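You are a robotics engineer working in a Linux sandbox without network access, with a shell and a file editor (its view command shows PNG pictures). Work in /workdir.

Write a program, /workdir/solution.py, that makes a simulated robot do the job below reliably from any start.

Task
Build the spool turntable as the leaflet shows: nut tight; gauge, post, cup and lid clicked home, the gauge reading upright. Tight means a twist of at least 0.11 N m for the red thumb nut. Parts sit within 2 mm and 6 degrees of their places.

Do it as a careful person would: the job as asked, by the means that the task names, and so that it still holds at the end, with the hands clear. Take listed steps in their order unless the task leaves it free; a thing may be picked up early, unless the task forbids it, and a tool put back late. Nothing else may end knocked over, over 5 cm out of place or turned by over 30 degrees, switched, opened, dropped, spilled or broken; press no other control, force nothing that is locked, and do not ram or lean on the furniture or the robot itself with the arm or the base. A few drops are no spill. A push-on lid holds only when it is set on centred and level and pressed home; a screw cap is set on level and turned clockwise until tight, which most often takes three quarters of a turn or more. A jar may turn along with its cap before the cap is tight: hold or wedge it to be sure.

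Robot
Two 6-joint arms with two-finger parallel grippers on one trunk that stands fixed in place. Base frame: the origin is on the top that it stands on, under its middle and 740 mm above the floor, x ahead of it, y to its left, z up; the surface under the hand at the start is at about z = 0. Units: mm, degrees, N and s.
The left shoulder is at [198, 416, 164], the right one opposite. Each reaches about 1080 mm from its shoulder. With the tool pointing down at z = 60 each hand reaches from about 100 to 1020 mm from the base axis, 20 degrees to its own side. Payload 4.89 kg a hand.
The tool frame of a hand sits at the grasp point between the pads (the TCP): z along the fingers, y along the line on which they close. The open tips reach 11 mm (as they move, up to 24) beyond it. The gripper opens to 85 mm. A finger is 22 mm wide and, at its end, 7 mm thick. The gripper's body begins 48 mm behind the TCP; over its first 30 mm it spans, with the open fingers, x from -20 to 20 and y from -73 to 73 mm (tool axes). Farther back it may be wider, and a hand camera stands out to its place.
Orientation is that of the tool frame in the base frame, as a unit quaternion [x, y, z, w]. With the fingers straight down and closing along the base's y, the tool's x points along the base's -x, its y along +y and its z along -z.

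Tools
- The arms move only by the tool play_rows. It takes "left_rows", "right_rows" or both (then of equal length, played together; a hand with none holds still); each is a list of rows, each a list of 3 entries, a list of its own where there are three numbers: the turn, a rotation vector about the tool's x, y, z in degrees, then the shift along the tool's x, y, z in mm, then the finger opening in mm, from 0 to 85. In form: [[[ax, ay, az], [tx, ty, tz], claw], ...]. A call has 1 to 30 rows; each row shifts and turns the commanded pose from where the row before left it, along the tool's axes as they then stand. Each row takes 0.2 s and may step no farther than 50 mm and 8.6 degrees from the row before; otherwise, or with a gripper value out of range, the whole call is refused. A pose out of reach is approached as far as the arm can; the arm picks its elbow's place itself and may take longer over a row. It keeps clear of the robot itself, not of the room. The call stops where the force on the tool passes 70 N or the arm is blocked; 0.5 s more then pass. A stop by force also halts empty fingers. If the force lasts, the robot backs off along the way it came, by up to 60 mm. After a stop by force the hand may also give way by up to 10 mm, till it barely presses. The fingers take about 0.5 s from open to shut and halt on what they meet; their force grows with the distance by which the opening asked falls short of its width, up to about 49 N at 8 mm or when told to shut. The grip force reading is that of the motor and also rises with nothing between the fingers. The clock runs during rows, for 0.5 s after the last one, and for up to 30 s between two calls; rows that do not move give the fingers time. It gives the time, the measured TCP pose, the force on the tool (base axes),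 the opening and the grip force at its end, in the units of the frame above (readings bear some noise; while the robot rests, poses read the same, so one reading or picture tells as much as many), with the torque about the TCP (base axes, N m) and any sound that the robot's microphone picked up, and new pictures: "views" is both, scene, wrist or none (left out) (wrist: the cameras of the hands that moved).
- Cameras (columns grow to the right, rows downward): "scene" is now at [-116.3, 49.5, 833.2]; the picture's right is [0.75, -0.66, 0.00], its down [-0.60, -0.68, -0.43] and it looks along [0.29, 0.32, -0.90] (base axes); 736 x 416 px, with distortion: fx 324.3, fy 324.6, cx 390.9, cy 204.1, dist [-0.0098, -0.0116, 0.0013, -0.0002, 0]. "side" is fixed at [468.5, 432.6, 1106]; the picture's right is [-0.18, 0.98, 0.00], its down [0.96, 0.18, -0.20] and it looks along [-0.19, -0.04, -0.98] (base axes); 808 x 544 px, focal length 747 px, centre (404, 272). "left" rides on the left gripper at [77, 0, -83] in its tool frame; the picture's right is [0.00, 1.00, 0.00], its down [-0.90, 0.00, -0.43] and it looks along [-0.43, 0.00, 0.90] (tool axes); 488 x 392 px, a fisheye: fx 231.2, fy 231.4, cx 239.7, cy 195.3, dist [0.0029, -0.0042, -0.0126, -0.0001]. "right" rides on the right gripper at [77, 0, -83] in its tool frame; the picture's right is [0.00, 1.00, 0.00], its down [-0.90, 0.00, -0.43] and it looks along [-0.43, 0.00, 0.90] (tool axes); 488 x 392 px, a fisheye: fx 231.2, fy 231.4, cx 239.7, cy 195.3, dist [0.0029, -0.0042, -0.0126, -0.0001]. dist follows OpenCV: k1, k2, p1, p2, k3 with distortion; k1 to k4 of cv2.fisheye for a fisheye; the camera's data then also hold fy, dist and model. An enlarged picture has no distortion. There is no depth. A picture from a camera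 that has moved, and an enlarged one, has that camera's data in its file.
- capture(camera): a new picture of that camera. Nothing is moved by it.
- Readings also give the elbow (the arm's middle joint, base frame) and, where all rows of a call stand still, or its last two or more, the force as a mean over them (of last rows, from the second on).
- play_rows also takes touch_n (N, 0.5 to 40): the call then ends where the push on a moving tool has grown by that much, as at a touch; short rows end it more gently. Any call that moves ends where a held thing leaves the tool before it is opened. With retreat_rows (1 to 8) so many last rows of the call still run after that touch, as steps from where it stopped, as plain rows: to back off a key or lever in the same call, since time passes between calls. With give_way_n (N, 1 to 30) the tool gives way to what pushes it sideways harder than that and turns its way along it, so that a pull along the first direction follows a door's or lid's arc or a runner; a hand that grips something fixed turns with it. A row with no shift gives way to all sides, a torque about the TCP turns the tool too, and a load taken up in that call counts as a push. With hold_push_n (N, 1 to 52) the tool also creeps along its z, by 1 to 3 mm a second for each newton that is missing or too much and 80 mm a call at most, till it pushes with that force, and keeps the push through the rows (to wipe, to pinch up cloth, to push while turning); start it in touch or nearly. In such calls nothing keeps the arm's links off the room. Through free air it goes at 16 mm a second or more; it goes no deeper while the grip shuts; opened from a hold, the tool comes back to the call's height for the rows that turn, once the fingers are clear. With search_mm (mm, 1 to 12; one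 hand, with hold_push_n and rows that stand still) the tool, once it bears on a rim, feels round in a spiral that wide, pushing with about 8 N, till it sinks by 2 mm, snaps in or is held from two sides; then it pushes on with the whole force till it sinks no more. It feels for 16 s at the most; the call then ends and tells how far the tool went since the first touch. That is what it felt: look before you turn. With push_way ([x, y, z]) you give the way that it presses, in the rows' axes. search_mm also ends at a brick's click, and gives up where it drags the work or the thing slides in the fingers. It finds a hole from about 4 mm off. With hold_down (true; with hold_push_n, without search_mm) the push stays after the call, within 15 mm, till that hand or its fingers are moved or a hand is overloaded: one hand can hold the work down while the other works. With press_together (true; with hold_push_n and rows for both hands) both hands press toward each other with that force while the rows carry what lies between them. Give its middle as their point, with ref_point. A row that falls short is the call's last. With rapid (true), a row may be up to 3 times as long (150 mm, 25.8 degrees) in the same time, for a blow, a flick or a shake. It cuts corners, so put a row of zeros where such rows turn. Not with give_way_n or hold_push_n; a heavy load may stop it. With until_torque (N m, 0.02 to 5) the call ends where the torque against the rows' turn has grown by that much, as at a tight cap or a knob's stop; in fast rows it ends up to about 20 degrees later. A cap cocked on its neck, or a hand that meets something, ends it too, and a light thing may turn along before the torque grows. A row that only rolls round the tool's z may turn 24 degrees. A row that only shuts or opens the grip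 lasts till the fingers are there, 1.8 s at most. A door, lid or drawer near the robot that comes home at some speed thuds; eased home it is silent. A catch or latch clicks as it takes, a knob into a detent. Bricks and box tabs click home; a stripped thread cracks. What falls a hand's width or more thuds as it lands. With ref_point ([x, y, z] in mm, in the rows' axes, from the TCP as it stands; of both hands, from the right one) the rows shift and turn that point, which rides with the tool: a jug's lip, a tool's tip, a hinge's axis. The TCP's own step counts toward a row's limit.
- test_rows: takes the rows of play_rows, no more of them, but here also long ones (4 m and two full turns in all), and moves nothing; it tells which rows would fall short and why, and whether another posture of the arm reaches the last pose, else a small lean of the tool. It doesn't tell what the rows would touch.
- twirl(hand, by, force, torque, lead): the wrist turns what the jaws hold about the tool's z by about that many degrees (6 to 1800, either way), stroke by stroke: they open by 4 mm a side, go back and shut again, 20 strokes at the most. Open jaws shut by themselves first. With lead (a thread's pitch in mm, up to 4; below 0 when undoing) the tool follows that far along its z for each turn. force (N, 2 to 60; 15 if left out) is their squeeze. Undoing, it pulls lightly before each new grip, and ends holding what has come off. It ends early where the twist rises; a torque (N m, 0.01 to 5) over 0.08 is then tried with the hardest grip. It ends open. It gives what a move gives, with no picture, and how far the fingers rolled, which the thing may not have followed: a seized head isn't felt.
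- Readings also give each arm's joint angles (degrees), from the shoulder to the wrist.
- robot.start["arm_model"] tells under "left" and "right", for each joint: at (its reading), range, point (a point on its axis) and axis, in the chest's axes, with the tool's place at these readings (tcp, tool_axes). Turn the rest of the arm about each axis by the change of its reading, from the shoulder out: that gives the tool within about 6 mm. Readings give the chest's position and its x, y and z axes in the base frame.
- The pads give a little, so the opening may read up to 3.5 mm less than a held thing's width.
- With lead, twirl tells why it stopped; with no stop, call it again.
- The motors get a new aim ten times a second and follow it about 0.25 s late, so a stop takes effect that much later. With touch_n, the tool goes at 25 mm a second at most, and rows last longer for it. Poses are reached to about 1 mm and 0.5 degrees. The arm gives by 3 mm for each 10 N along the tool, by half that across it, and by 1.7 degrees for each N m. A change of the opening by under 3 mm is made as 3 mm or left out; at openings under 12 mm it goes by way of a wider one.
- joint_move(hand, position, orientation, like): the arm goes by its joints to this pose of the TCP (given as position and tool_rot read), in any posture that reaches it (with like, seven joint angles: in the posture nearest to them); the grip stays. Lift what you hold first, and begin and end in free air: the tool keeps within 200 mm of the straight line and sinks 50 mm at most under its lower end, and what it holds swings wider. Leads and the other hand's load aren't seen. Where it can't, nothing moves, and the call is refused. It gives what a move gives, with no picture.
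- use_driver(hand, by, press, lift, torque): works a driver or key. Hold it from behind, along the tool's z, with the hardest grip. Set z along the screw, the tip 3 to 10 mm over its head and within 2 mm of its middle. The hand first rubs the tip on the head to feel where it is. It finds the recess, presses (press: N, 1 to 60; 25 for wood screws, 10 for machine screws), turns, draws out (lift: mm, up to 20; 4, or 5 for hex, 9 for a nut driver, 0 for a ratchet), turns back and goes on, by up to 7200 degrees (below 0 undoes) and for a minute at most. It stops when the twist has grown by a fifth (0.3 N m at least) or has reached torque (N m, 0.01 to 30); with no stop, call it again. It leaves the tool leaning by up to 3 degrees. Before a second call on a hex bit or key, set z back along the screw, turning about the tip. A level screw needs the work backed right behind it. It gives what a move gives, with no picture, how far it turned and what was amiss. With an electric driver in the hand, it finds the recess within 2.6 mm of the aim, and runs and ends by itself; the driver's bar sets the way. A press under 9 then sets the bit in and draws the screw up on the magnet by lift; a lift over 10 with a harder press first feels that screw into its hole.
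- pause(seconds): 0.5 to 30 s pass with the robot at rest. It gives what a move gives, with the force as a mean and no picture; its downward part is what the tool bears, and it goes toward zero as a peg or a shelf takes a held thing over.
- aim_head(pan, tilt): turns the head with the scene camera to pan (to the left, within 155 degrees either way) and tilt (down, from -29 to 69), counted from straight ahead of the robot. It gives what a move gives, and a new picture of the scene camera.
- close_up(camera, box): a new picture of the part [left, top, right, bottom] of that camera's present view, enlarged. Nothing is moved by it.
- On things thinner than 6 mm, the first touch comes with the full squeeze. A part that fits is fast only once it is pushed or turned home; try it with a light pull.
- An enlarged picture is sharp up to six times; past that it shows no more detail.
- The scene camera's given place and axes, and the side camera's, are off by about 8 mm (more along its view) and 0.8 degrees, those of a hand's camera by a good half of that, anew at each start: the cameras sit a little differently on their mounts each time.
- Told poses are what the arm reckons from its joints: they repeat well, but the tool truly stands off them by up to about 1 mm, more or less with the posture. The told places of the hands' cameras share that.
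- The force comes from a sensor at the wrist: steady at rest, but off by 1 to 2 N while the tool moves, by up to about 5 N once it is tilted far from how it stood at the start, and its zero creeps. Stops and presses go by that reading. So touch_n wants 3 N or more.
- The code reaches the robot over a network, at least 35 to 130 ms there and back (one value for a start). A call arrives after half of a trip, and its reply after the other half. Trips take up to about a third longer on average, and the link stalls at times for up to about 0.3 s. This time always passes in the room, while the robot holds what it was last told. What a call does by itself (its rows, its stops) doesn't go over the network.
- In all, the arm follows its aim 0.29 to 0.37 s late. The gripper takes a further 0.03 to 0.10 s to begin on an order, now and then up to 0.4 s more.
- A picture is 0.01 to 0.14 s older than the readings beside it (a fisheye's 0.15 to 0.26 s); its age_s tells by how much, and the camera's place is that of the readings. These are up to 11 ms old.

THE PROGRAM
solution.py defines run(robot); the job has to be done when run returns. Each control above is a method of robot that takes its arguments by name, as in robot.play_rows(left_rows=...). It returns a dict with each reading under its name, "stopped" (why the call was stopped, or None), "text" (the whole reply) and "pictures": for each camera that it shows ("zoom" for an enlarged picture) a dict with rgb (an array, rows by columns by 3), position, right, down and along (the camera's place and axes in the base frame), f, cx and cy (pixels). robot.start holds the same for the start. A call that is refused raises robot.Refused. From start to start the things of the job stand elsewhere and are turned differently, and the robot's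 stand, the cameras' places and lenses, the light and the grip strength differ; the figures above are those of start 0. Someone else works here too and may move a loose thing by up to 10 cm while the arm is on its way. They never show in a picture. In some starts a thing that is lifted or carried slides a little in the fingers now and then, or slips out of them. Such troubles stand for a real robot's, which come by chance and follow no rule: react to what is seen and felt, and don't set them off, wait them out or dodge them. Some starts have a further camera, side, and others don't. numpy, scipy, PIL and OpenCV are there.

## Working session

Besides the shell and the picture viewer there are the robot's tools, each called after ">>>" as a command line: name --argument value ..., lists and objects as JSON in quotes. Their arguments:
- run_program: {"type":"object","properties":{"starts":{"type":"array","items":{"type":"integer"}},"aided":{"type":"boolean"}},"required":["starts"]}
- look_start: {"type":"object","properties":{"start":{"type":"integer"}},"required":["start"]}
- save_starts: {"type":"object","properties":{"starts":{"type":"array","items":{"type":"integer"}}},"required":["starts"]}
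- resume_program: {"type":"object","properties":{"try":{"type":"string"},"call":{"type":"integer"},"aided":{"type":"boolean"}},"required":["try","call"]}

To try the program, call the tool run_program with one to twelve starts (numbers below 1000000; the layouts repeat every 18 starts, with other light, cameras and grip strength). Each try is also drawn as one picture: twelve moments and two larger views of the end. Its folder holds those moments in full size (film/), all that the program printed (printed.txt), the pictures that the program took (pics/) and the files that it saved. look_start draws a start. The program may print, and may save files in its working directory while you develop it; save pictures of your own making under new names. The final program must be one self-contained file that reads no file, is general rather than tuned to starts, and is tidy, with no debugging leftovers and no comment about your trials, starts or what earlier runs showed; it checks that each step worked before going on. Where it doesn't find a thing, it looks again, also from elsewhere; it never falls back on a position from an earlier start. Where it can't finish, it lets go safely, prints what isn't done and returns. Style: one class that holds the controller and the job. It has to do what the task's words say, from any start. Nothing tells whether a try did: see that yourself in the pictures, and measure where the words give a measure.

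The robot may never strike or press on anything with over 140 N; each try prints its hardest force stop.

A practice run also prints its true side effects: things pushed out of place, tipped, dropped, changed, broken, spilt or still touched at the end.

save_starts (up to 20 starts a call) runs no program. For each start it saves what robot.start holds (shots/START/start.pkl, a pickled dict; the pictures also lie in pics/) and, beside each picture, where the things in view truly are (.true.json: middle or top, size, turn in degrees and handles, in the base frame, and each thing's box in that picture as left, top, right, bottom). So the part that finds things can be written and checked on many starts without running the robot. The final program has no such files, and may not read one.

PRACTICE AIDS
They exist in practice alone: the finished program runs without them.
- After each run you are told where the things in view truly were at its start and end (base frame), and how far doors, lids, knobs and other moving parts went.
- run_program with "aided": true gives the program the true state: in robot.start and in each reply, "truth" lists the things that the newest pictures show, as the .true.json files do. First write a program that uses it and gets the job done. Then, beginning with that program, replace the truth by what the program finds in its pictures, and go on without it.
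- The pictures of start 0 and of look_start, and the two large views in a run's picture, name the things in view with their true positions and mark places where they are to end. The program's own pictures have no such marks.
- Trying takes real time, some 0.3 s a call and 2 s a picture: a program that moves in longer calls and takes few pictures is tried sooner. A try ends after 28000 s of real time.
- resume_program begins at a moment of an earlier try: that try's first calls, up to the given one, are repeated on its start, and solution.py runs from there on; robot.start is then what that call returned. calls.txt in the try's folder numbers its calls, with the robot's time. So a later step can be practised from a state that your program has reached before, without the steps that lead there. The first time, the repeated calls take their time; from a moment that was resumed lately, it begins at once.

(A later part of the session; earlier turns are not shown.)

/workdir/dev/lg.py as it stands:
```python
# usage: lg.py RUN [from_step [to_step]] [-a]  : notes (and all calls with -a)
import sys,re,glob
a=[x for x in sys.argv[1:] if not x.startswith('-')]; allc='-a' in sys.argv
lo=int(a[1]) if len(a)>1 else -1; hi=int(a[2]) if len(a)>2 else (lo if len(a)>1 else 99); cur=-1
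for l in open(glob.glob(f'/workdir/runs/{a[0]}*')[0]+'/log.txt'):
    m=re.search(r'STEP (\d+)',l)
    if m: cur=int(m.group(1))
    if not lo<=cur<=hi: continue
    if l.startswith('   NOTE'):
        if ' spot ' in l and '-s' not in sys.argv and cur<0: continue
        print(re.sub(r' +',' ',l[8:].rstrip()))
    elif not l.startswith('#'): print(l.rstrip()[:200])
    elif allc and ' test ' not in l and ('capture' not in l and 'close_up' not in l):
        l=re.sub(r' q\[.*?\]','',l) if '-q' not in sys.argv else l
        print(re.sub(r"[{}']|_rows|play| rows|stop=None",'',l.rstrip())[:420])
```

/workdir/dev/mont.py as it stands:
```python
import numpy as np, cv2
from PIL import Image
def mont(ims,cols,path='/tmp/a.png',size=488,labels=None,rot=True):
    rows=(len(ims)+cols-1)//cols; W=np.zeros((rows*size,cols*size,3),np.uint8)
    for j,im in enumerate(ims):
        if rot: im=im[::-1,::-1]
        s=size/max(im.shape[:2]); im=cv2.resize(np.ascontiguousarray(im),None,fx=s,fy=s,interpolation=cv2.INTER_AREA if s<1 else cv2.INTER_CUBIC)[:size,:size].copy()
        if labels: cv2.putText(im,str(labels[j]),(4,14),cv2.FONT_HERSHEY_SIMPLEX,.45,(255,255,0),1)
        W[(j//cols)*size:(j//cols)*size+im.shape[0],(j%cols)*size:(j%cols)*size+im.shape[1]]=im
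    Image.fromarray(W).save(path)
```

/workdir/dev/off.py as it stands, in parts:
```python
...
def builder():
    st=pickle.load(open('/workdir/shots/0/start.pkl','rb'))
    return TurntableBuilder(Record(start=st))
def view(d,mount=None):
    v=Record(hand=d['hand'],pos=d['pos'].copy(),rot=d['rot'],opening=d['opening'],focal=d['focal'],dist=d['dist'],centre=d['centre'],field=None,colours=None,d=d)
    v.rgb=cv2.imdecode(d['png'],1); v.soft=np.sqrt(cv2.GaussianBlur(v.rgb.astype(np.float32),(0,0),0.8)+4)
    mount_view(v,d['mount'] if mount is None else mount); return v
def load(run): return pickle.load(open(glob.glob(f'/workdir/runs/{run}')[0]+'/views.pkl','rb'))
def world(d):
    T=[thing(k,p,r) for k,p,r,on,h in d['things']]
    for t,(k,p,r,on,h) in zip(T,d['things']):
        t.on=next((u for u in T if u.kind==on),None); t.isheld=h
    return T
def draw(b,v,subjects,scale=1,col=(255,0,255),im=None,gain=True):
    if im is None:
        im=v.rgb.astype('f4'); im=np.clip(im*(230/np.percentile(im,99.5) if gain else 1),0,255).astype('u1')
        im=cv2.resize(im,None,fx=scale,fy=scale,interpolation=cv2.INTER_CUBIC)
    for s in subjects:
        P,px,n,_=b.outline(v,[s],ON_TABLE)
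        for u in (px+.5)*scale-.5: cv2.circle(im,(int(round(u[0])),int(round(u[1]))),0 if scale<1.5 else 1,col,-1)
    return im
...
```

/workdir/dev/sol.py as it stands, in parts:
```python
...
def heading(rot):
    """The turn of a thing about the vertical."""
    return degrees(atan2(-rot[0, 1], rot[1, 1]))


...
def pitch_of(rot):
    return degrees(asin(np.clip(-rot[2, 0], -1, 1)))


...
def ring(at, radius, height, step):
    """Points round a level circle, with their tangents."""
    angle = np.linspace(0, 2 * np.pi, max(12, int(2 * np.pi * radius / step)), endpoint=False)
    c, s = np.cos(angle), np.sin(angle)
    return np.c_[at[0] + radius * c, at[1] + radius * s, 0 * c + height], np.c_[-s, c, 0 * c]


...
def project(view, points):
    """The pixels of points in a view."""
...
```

```bash
cd /workdir/dev; python3 lg.py 020_start7 -1 | head -14; echo; python3 lg.py 020_start9 -1 | head -12; echo; python3 lg.py 020_start4 0 -a | sed 's/left joints allow.*//' | head -18;  echo; python3 lg.py 020_start11 0 5
```

```text
#14 24s calibrate 0.82 [93.66 39.5 -0.09] -78.2
#17 28s calibrate 0.83 [91.93 40.03 -0.38] -78.11
#20 33s calibrate 0.83 [90.66 40. -1.12] -78.12
#23 36s calibrate 0.8 [90.38 40.16 -0.67] -78.16
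#29 42s calibrate 0.18 [96.88 44.24 -6.56] -75.89
#29 42s mount [ 2.38 1.25 0.05 -0.61 0.21 0.8 2.38 4.32 0.55 -78.88 0.03] [0.04 0.02 0.05 0.11]
#35 54s calibrate 0.82 [93.64 39.51 -0.65] -78.18
#38 57s calibrate 0.83 [91.99 40.41 -0.05] -78.09
#41 62s calibrate 0.83 [89.96 40.92 -1.35] -78.14
#44 66s calibrate 0.79 [89.67 40.25 -1.51] -78.23
#50 71s calibrate 0.16 [98.74 46.1 -9.86] -75.71
#50 71s mount [ 2. 0.09 1.38 -0.6 0.63 -0.38 2.19 4.3 0.29 -77.64 -0.59] [0.04 0.02 0.07 0.12]
#56 83s calibrate 0.83 [93.41 39.68 -0.22] -78.19
#59 86s calibrate 0.84 [91.94 40.2 -0.43] -78.11

#14 23s calibrate 0.74 [130.05 30.01 -1.26] -45.29
#17 26s calibrate 0.75 [128.63 29.52 2.66] -45.21
#20 31s calibrate 0.76 [129.94 34.79 -1.3 ] -45.31
#23 34s calibrate 0.74 [128.98 35.08 -0.52] -45.2
#26 39s calibrate 0.11 [128.93 40.63 14.23] -52.25
#26 39s mount [ -4.96 0.6 -1.87 0.02 0.04 0.55 5.93 2.77 0.26 -45.8 -0.02] [0.04 0.04 0.04 0.07]
#32 50s calibrate 0.75 [130.26 29.96 -1.51] -45.34
#35 53s calibrate 0.74 [128.42 29.52 3.28] -45.29
#38 58s calibrate 0.77 [128.46 34.7 -1.22] -45.27
#41 61s calibrate 0.75 [128.82 35.03 -0.98] -45.14
#44 65s calibrate 0.12 [132.46 42.71 7.7 ] -48.94
#44 65s mount [ -4.99 -0.77 -1.22 0.08 0.53 -0.22 5.77 2.39 0.06 -44.98 -0.28] [0.03 0.02 0.04 0.05]

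#62 94s STEP 0 pod
#62 94s plan pod (60, -30) 8.59
#64 106.7  left: 20, claw 38.0 -> [412.6, 721.7, 81.7] F[-0.6, -0.6, 0.0] T[0.04, -0.09, 0.06] w38.4 g0.1  
#65 107s sight pod 0.88 [1.95 1.63 0. ] -0.0
#66 108.4  left: 4, claw 38.0 -> [414.8, 723.5, 73.8] F[-0.6, -0.3, -0.1] T[0.0, -0.1, 0.07] w38.4 g0.0  
#67 110.9  left: 9, claw 38.0, touch_n: 6 -> [414.5, 723.4, 47.2] F[-1.4, 0.0, 0.1] T[-0.02, -0.19, 0.13] w38.4 g0.0  
#68 112.4  left: 3, claw 0.0 -> [414.6, 723.5, 47.3] F[-1.2, -0.2, 0.6] T[0.02, -0.17, 0.1] w25.6 g41.8  
#69 113.8  left: 3, claw 0.0 -> [414.6, 723.5, 47.3] F[-1.2, -0.4, 0.6] T[0.04, -0.19, 0.09] w25.6 g41.6  
#69 114s grip pod 25.6 25.6 [-1.2 -0.4 0.6]
#70 114s sight pod 0.87 [-0.13 0.22 0. ] -0.0
#70 114s held [-17.48 0.4 43.83]
#71 114s in hand 0.9 [-0.11 0. 0.03] [ 0.06 -0.03 0. ]
#72 115.4  left: 3, claw 0.0 -> [414.2, 723.3, 56.9] F[-0.6, -0.3, -0.5] T[-0.02, -0.09, 0.06] w25.6 g42.4  
#74 119.6  left: 21, claw 0.0 -> [171.0, 510.8, 81.8] F[-1.6, 0.3, -1.1] T[-0.03, -0.13, 0.03] w0.0 g33.8 stop=stopped in row 18 (left hand): the held thing left the tool; the commanded pose is now the measured one 
Traceback (most recent call last):
  File "solution.py", line 1185, in run
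    b.build()
    ~~~~~~~^^

#61 96s STEP 0 pod
#61 96s plan pod (75, -20) 7.18
#64 108s sight pod 0.82 [1.63 2.13 0. ] -0.0
#68 116s grip pod 25.7 25.7 [-0.1 -0.1 2.4]
#69 116s sight pod 0.7 [-0.15 -0. 0. ] -0.0
#69 116s held [-11.52 -0.48 44.58]
#70 116s in hand 0.72 [ 0.33 0.01 -0.66] [ 0.13 -0.03 -0. ]
#74 122s in hand 0.73 [ 0.63 0.04 -0.96] [ 0.01 -0. -0. ]
#75 122s base 0.51 [ 4.08 10.3 4.94] [251.19 430.35 4.94] -95.27
#76 122s support 0.42 [-0.2 -0.74 -0.08]
#78 127s lowered stopped in row 7 (left hand): the force on the tool changed by as much as was asked; the commanded pose now lies on the row's line, as far along as the tool got [-0.16 0.76 6.86] [0.7 0.5 1.4]
#79 130s pressed [-0.16 0.56 6.86] [ 0. -0.2 9.6]
#83 136s base 0.42 [-3.35 -1.24 -2.09] [248.18 428.42 2.85] -93.23
#84 136s placed 0.3 [ 3.95 -1.02 -6.13]
#84 136s STEP 1 pod
#84 136s plan pod (90, 0) 4.06
#87 142s sight pod 0.71 [-0.51 -0.02 0. ] -0.0
#91 149s grip pod 25.2 25.2 [-0.3 0. 0.7]
#92 149s sight pod 0.62 [-0.17 0.45 0. ] -0.0
#92 149s held [-0.13 -0.13 43.12]
#93 149s in hand 0.63 [-0.22 0.02 -0.24] [0.58 0. 0. ]
#97 155s in hand 0.75 [-0.03 -0. -0.4 ] [0.48 0. 0. ]
#98 155s base 0.25 [ 5.89 -6.68 -1.98] [254.08 421.74 0.86] -93.29
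#99 155s support 0.42 [ 0.42 -0.58 -0. ]
#101 160s lowered stopped in row 8 (left hand): the force on the tool changed by as much as was asked; the commanded pose now lies on the row's line, as far along as the tool got [-0.09 0.27 4.34] [0.2 0.8 0. ]
#102 162s pressed [-0.39 0.17 -0.96] [0.4 1.7 8.2]
#106 168s base 0.4 [-2.67 1.61 -1.52] [251.67 422.69 -0.65] -94.96
#107 168s placed 0.75 [-0.54 -0.43 1.45]
#107 168s STEP 2 gauge
#114 187s plan gauge (180, 0) 5.9
#118 196s sight gauge 0.87 [-0.95 4.18 0. ] -30.08
#122 203s grip gauge 41.1 41.1 [-0.2 0.5 1.2]
#123 203s sight gauge 0.81 [-0.27 1.04 0. ] -30.69
#123 203s held [-0.42 0.16 30.27]
#124 203s in hand 0.82 [-0.05 -0.07 0.07] [-0.03 0.06 -0. ]
#129 211s in hand 0.66 [-0.08 -0.04 0.09] [-0.05 0.08 -0. ]
#130 211s base 0.64 [-0.4 2.41 0.6 ] [251.27 425.1 -0.05] -94.35
#131 211s support 0.42 [-0.65 1.16 0.01]
#133 216s lowered stopped in row 6 (right hand): the force on the tool changed by as much as was asked; the commanded pose now lies on the row's line, as far along as the tool got [-0.79 -0. 4.85] [-1.4 0.1 1.1]
#134 218s pressed [-1.69 -0.2 -0.15] [ -7.7 -13. 40.9]
#138 224s base 0.68 [-1.43 0.13 -0.39] [248.52 425.32 -0.44] -94.22
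#139 224s placed 0.79 [-0.34 -0.19 0.68]
#139 224s STEP 3 race
#146 242s plan race (60, -40) 9.65
#150 250s sight race 0.83 [-2.36 1.31 0. ] -0.0
#154 256s grip race 29.9 29.9 [-0.2 -0.1 2.5]
#155 256s sight race 0.84 [-0.18 -0.07 0. ] -0.0
#155 256s held [-12.35 0.1 28.6 ]
#156 256s in hand 0.86 [ 0.04 -0.06 -0.12] [-0.1 0.06 -0. ]
#160 262s in hand 0.17 [ 3.66 -0.05 3.4 ] [-1.49 0.86 -0. ]
#161 262s base 0.56 [ 1.45 -1.61 0.18] [249.97 423.71 -0.25] -94.95
#162 262s support 0.37 [-0.52 0.43 -0.44]
#165 267s lowered stopped in row 3 (left hand): the force on the tool changed by as much as was asked; the commanded pose now lies on the row's line, as far along as the tool got [ 0.53 0.78 53.05] [-0.2 -0.4 2.3]
#166 270s pressed [ 0.73 0.98 53.15] [-2.6 -4. 11. ]
#170 275s base 0.53 [ 0.77 -0.66 0.3 ] [250.77 423.86 0.05] -95.2
#171 275s placed 0.71 [0.1 0.64 0.19]
#171 275s STEP 4 cage
#171 275s plan cage (105, -20) 7.17
#174 281s sight cage 0.87 [0.42 0.17 0. ] 16.67
#178 288s grip cage 40.0 40.0 [-0.7 -0.4 2. ]
#179 288s sight cage 0.83 [1.24 0.16 0. ] 16.77
#179 288s held [-7.57 0.03 31.75]
#180 288s in hand 0.83 [ 0.32 -0.06 -0.69] [-0.08 0. -0. ]
#184 296s in hand 0.78 [ 0.34 -0.06 -0.77] [ 0.16 -0.01 0. ]
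#185 296s base 0.51 [-0.87 0.27 -0.73] [249.89 424.13 -0.68] -94.64
#186 296s support 0.0 [0. 0. 0.]
#188 303s lowered stopped in row 19 (left hand): the force on the tool changed by as much as was asked; the commanded pose now lies on the row's line, as far along as the tool got [-0.46 -0.29 11.68] [1.2 0.5 0.2]
#189 306s pressed [-0.26 -0.29 11.58] [-1.7 -0.8 10.1]
#193 311s base 0.49 [0.77 0.12 0.56] [250.66 424.24 -0.12] -95.19
#194 311s placed 0.77 [0.4 0.59 1.06]
#194 311s STEP 5 ball
#194 311s plan ball (75, 10) 6.99
#197 317s sight ball 0.55 [0.29 1.6 0. ] -0.0
#201 324s grip ball 16.0 16.0 [-0.9 0.8 -0.7]
#202 324s sight ball 0.66 [ 1.07 -0.03 0. ] -0.0
#202 324s held [ 5.67 -0.13 30.61]
#203 324s in hand 0.71 [-0.32 -0.02 0.08] [ 2.43 -0.66 0. ]
#207 332s in hand 0.6 [-0.89 0.12 1.96] [-2.84 0.78 -0. ]
#208 332s base 0.48 [-0.39 0.17 0.45] [250.26 424.41 0.33] -95.12
#209 332s support 0.78 [-0.28 0.42 -0.1 ]
#211 336s lowered None [-0.35 -0.09 -0.62] [-0.2 -0.4 -1.6]
#214 340s base 0.51 [-0.34 0.2 -0.18] [249.92 424.62 0.15] -94.89
#215 340s placed 0.0 [ 0.24 -0.58 -3.81]
```

```bash
cd /workdir/dev && python3 - <<'E'
from off import *
b=builder(); ims=[]
for r in ('020_start7','020_start9'):
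    D=load(r); ims.append(view(D[7]).rgb); print(D[7]['pos'],heading(D[7]['rot']),pitch_of(D[7]['rot']),D[7]['at'])
D=load('020_start11')
for i,d in enumerate(D):
    if d['t'] in (122.2,) or 121<d['t']<137 or 154<d['t']<156 or 261<d['t']<263: print(i,d['t'],d['dist'] is None,end='; ')
for i in (21,22,23,25,30,31,46,47,48,49):
    v=view(D[i]); b.things=world(D[i+1]); ims.append(draw(b,v,[t for t in b.things if t.kind=='base' or t.isheld or t.on and t.on.kind=='base']))
mont(ims,4,size=400,rot=False)
E
grep -n "left joints allow\|right joints allow" ../runs/020_start7/log.txt | sed -n 8,12p | cut -c1-330
```

```text
[ 66.2  10.7 100.6] 46.64188460392236 21.952033111481825 [91.17 39.77  9.15]
[ 98.7   9.9 100.4] 42.21843340082899 21.878843021092486 [129.64  35.04   8.86]
21 122.3 True; 22 122.3 False; 23 122.3 True; 24 135.7 False; 25 135.7 True; 29 154.9 True; 30 154.9 False; 31 154.9 True; 45 261.8 True; 46 261.8 False; 47 261.8 True; 27:#22 36.1 play_rows {'right_rows': '11 rows, claw 85.0'} -> [109.2, 8.3, 100.1] F[-0.4, 0.4, -0.4] T[-0.07, -0.04, -0.01] w85.2 g0.0 q[52.6, -4.7, 0.0, 139.1, 140.9, 69.0, -72.5] stop=None right joints allow a turn about the tool's z of: [240.0, -100.0]
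34:#28 42.0 play_rows {'right_rows': '21 rows, claw 85.0'} -> [66.2, 10.7, 100.6] F[-0.4, 0.5, -0.3] T[-0.08, -0.04, -0.02] w85.2 g0.1 q[77.4, -0.9, 0.0, 140.1, 158.4, 101.0, 29.0] stop=None right joints allow a turn about the tool's z of: [20.0, 0.0]
39:#31 47.2 play_rows {'right_rows': '20 rows, claw 85.0'} -> [130.7, 129.5, 284.8] F[-0.1, -0.3, 0.0] T[0.04, -0.02, -0.01] w85.2 g0.2 q[68.7, 6.9, 0.0, 91.8, 98.5, 90.1, 68.5] stop=None right joints allow a turn about the tool's z of: [100.0, -240.0]
43:#34 53.5 play_rows {'right_rows': '25 rows, claw 85.0'} -> [89.4, 34.9, 167.1] F[0.4, 0.0, 0.4] T[0.0, 0.06, 0.0] w85.2 g0.1 q[69.1, -1.7, 0.0, 119.0, 117.2, 89.9, -17.3] stop=None right joints allow a turn about the tool's z of: [190.0, -150.0]
47:#37 57.0 play_rows {'right_rows': '11 rows, claw 85.0'} -> [91.2, 74.9, 86.0] F[0.9, -1.2, 0.1] T[0.21, 0.13, -0.07] w85.2 g0.0 q[73.8, 25.1, 0.0, 96.2, 91.9, 96.2, -10.9] stop=None right joints allow a turn about the tool's z of: [180.0, -160.0]
```

View /tmp/a.png

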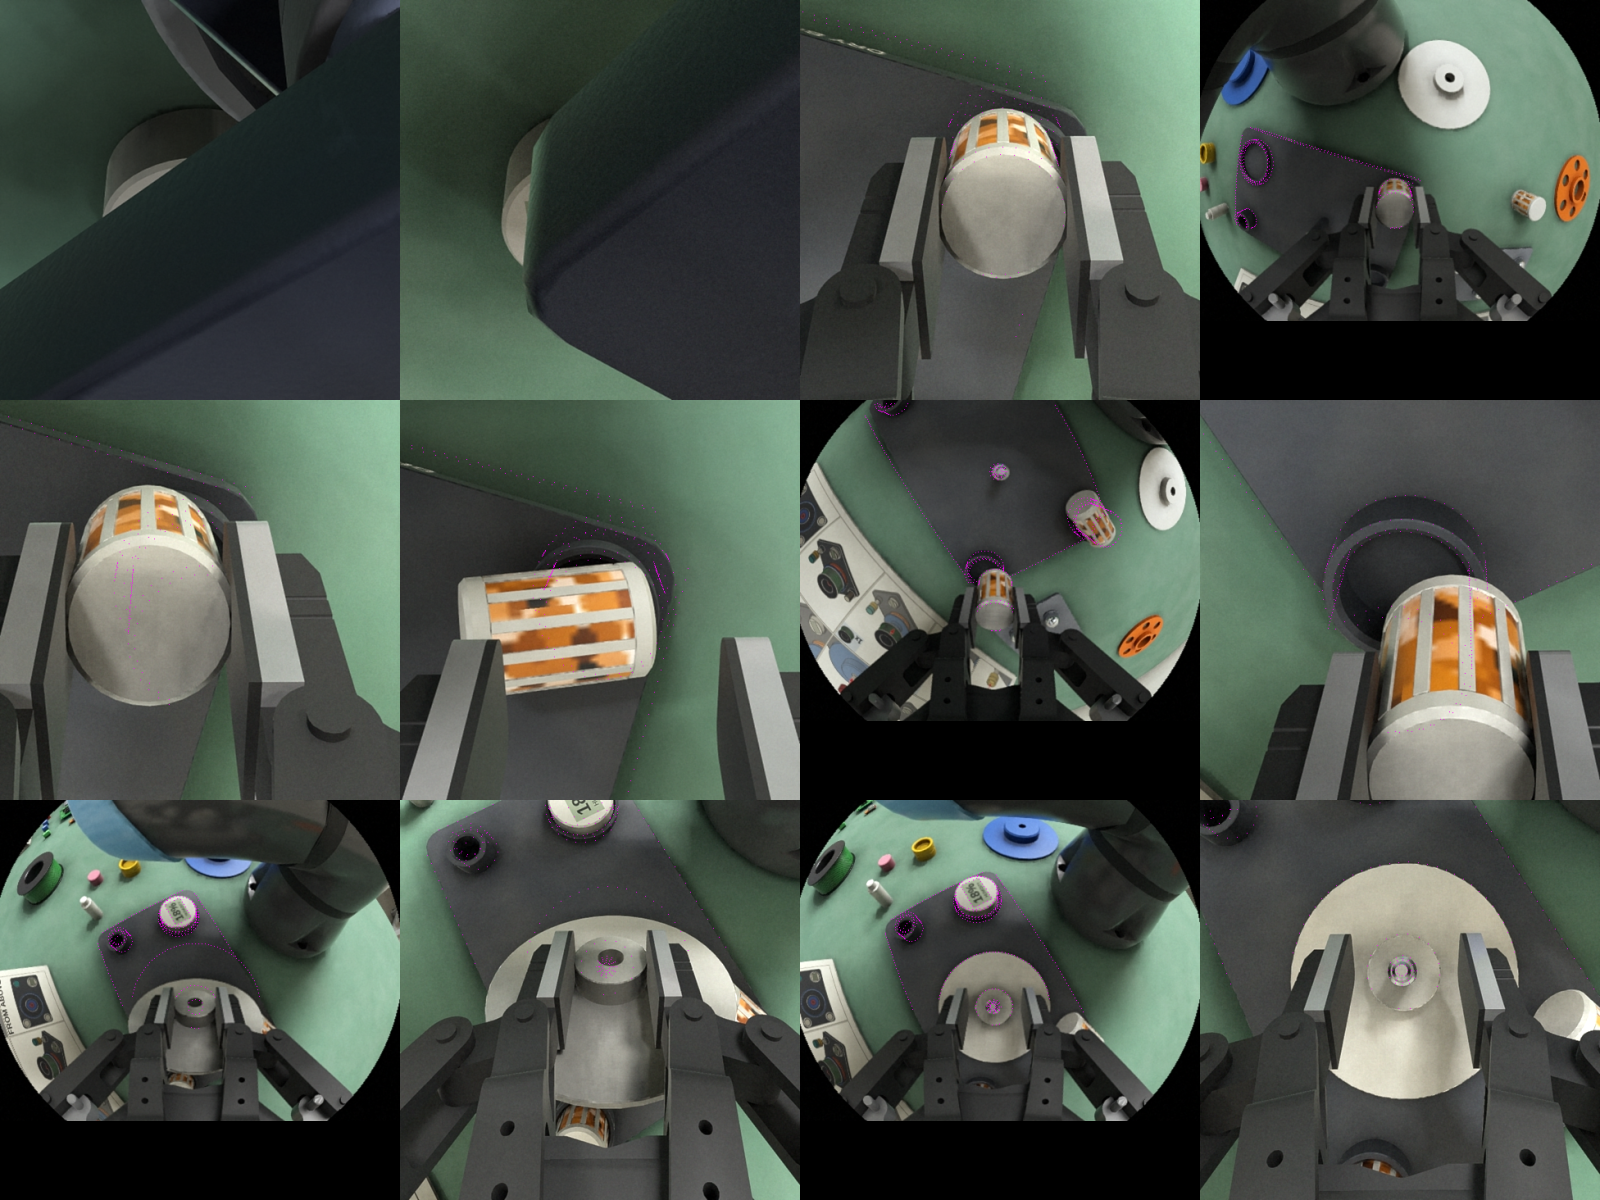

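```bash
cd /workdir/dev && python3 - <<'E'
from off import *
b=builder(); ims=[]
def show(v,rings,box=None):
    im=draw(b,v,[],2)
    for at,r,z in rings:
        for u in (project(v,ring(at,r,z,3)[0])+.5)*2-.5: cv2.circle(im,(int(u[0]),int(u[1])),1,(255,0,255) if z==0 else (0,255,255),-1)
    return im
D=load('020_start7'); 
for i in (1,): ims.append(show(view(D[i]),[((0,0),40,0),((0,0),40,60),((60,420),75,0)]))
D=load('020_start11'); m=D[-1]['mount']
ims.append(show(view(D[22]),[((60,420),75,0),((60,420),60,60)]))
ims.append(show(view(D[48]),[((60,420),75,0),((60,420),60,60)]))
from PIL import Image
ims.append(np.array(Image.open('/workdir/runs/020_start7/film/03_'+glob.glob('/workdir/runs/020_start7/film/03_*')[0].split('03_')[-1]).convert('RGB')))
mont(ims,2,size=700,rot=False)
E
```

```text
(no output)
```

View /tmp/a.png

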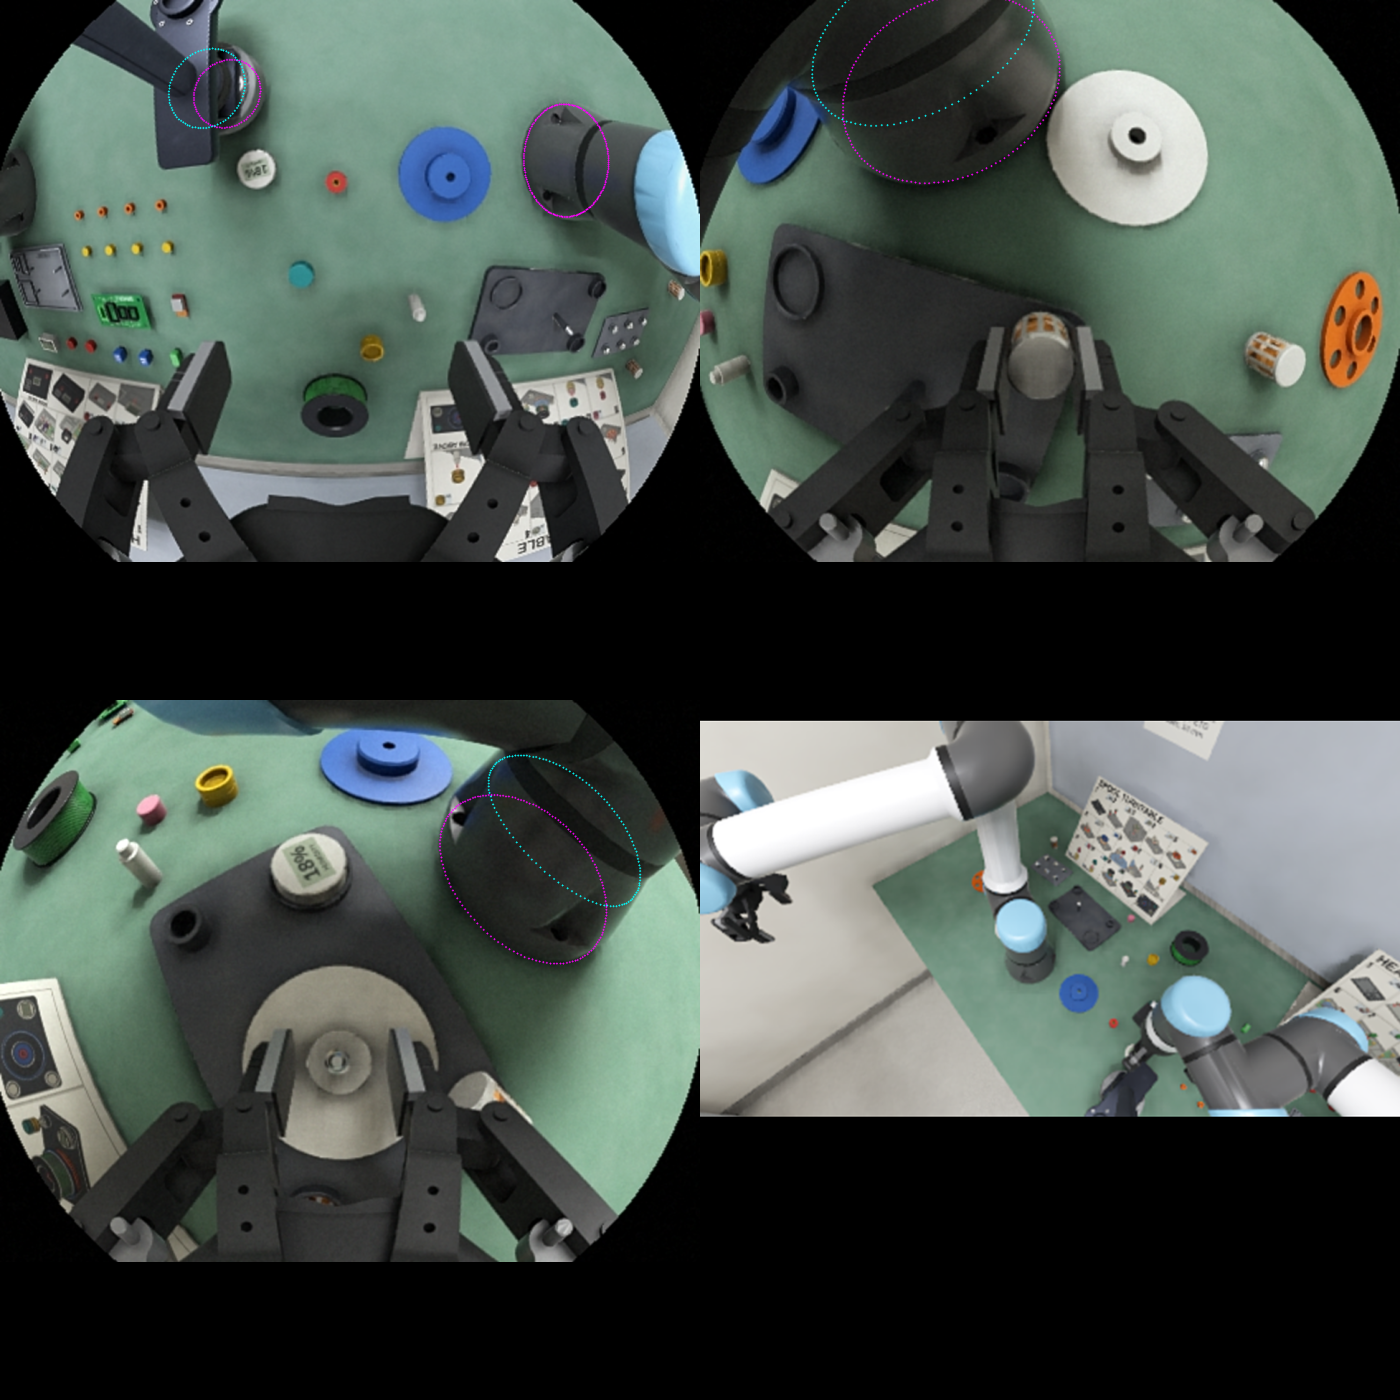

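```bash
cd /workdir/dev && sed -i "s/^        print(re.sub(r\"\[{}'\]/        l=re.sub(r'(left|right) joints allow.*?\\\\]','',l); l=l.replace('the force on the tool changed by as much as was asked; the commanded pose now lies on the row\\\\'s line, as far along as the tool got','touch')\n&/" lg.py && sed -i "s/^        print(re.sub(r' +',' ',l\[8:\].rstrip()))/        print(re.sub(r'\\\\(.*?as far along as the tool got','touch',re.sub(r' +',' ',l[8:].rstrip())))/" lg.py && python3 lg.py 020_start11 2 -a | tail -14; python3 lg.py 020_start11 6 11 | grep -v "sight\|grip\|plan" | tail -36;  python3 - <<'E'
from off import *
from scipy.optimize import least_squares
D=load('020_start7'); v=view(D[1])
def bp(px,z): 
    r=least_squares(lambda p: project(v,np.array([*p,z]))-px,[0,0]); return r.x
for z in (60,80,100,120):
    print(z,[bp(np.array(p)*488/700,z).round() for p in ((160,165),(215,160),(155,60),(220,40))])
E
```

```text
#128 211.1  right: 4, claw 0.0 -> [209.2, 349.4, 58.9] F[0.1, 0.4, 0.5] T[-0.05, 0.02, 0.01] w41.1 g38.8 
#129 211s in hand 0.66 [-0.08 -0.04 0.09] [-0.05 0.08 -0. ]
#130 211s base 0.64 [-0.4 2.41 0.6 ] [251.27 425.1 -0.05] -94.35
#131 211s support 0.42 [-0.65 1.16 0.01]
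#132 213.6  right: 5, claw 0.0 -> [208.5, 351.6, 54.5] F[-0.4, 0.4, 0.0] T[-0.06, -0.07, 0.02] w41.1 g39.0 
#133 215.5  right: 8, claw 0.0, touch_n: 5 -> [207.9, 351.8, 46.9] F[-1.4, 0.1, 1.1] T[-0.04, -0.07, 0.01] w41.1 g39.1 stop=stopped in row 6 (right hand): touch  | stopped in row 6 (right hand): touch
#133 216s lowered stopped in row 6 touch [-0.79 -0. 4.85] [-1.4 0.1 1.1]
#134 218.2  right: 10, claw 0.0, hold_push_n: 40, push_way: [0.0019959880240718562, -0.0020039879760721446, 0.9999960000240001] -> [207.0, 351.6, 41.9] F[-7.7, -13.0, 40.9] T[-0.5, 0.31, 0.01] w41.1 g38.6   | heard: snap
#134 218s pressed [-1.69 -0.2 -0.15] [ -7.7 -13. 40.9]
#135 220.6  right: 3, claw 49.0 -> [207.0, 351.6, 41.9] F[0.4, 0.8, 0.9] T[-0.11, 0.04, 0.01] w49.1 g0.0 
#136 222.4  right: 5, claw 49.0 -> [209.4, 352.0, 50.0] F[-0.4, 0.2, -0.1] T[-0.02, -0.05, 0.0] w49.1 g0.1 
#137 224.2  right: 5, claw 49.0 -> [208.9, 351.7, 69.6] F[-0.2, 0.6, 0.3] T[-0.08, -0.02, -0.02] w49.1 g0.1 
#138 224s base 0.68 [-1.43 0.13 -0.39] [248.52 425.32 -0.44] -94.22
#139 224s placed 0.79 [-0.34 -0.19 0.68]
#265 407s held [-4.37 -0.01 30.35]
#266 407s in hand 0.74 [-0.24 0. 0.46] [-1.27 0.74 -0.01]
#270 412s in hand 0.65 [-1.2 0.05 0.55] [ 3.55 -2.08 0.02]
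#271 412s base 0.51 [ 0.47 -0.03 0.03] [251.44 423.27 -0.01] -95.34
#272 412s support 0.68 [-0.54 0.45 -0.31]
#274 417s lowered None [ 0.41 -0.21 -0.34] [ 0.7 -0.4 1.9]
#277 420s base 0.5 [-0.09 -0.23 -0.32] [251.35 423.04 -0.33] -95.43
#278 420s placed 0.77 [-0.48 0.03 -0.37]
#278 420s STEP 9 ball
#286 431s held [-5.17 -0.01 29.83]
#287 431s in hand 0.0 [-0.67 -0.25 0.44] [ 3.46 -2.02 0.02]
#291 439s in hand 0.72 [-0.27 -0.03 0.12] [-0.46 0.27 -0. ]
#292 439s base 0.47 [-0.26 0.46 -1.01] [251.09 423.5 -1.34] -95.36
#293 439s support 0.73 [-0.13 -0.18 -0.05]
#295 443s lowered None [ 0.04 -0.01 -0.36] [ 0.7 -0.2 -0.8]
#298 447s base 0.43 [0.02 0.13 0.38] [251.11 423.62 -0.96] -95.35
#299 447s placed 0.77 [0.14 0.02 2.12]
#299 447s STEP 10 ball
#307 458s held [-4.67 -0.04 30.23]
#308 458s in hand 0.0 [-1. -0.25 0.89] [ 1.73 -1.01 0.01]
#312 465s in hand 0.0 [-2.1 0.18 1.99] [ 2.3 -1.34 0.01]
#313 465s base 0.5 [-0.7 0.75 0.62] [250.41 424.38 -0.34] -95.11
#314 465s support 0.65 [-0.4 -0.06 -0.23]
#316 470s lowered None [-0.56 0.56 -0.83] [0.4 0. 0.3]
#319 473s base 0.52 [-0.52 -0.11 -0.2 ] [249.89 424.26 -0.55] -94.96
#320 473s placed 0.74 [-0.11 0.58 1.81]
#320 473s STEP 11 platter
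#336 508s held [ 2.97 -0.02 28.39]
#337 508s in hand 0.83 [ 0.01 -0.04 0.04] [-0.07 0.02 -0. ]
#341 515s in hand 0.38 [-0.15 -0.42 -4.71] [-3.95 1.05 -0.01]
#342 515s base 0.64 [ 1.61 -0.15 0.24] [251.5 424.12 -0.31] -94.6
#343 515s support 0.55 [ 1.19 -0.18 -0.22]
#345 520s lowered stopped in row 8 touch [ 0.03 0.9 23.91] [-0.6 0.6 1.4]
#346 522s pressed [ 0.13 1.1 23.81] [ 0.2 0.4 10.9]
#350 528s base 0.56 [-0.14 0.31 0.13] [251.13 423.22 -0.18] -94.41
#351 528s placed 0.78 [-0.41 -0.11 0.78]
60 [array([ 71., -55.]), array([73.,  7.]), array([-41., -56.]), array([-47.,  15.])]
80 [array([ 70., -43.]), array([71., 15.]), array([-35., -44.]), array([-40.,  23.])]
100 [array([ 69., -31.]), array([70., 23.]), array([-29., -32.]), array([-34.,  30.])]
120 [array([ 67., -19.]), array([69., 31.]), array([-23., -20.]), array([-27.,  38.])]
```

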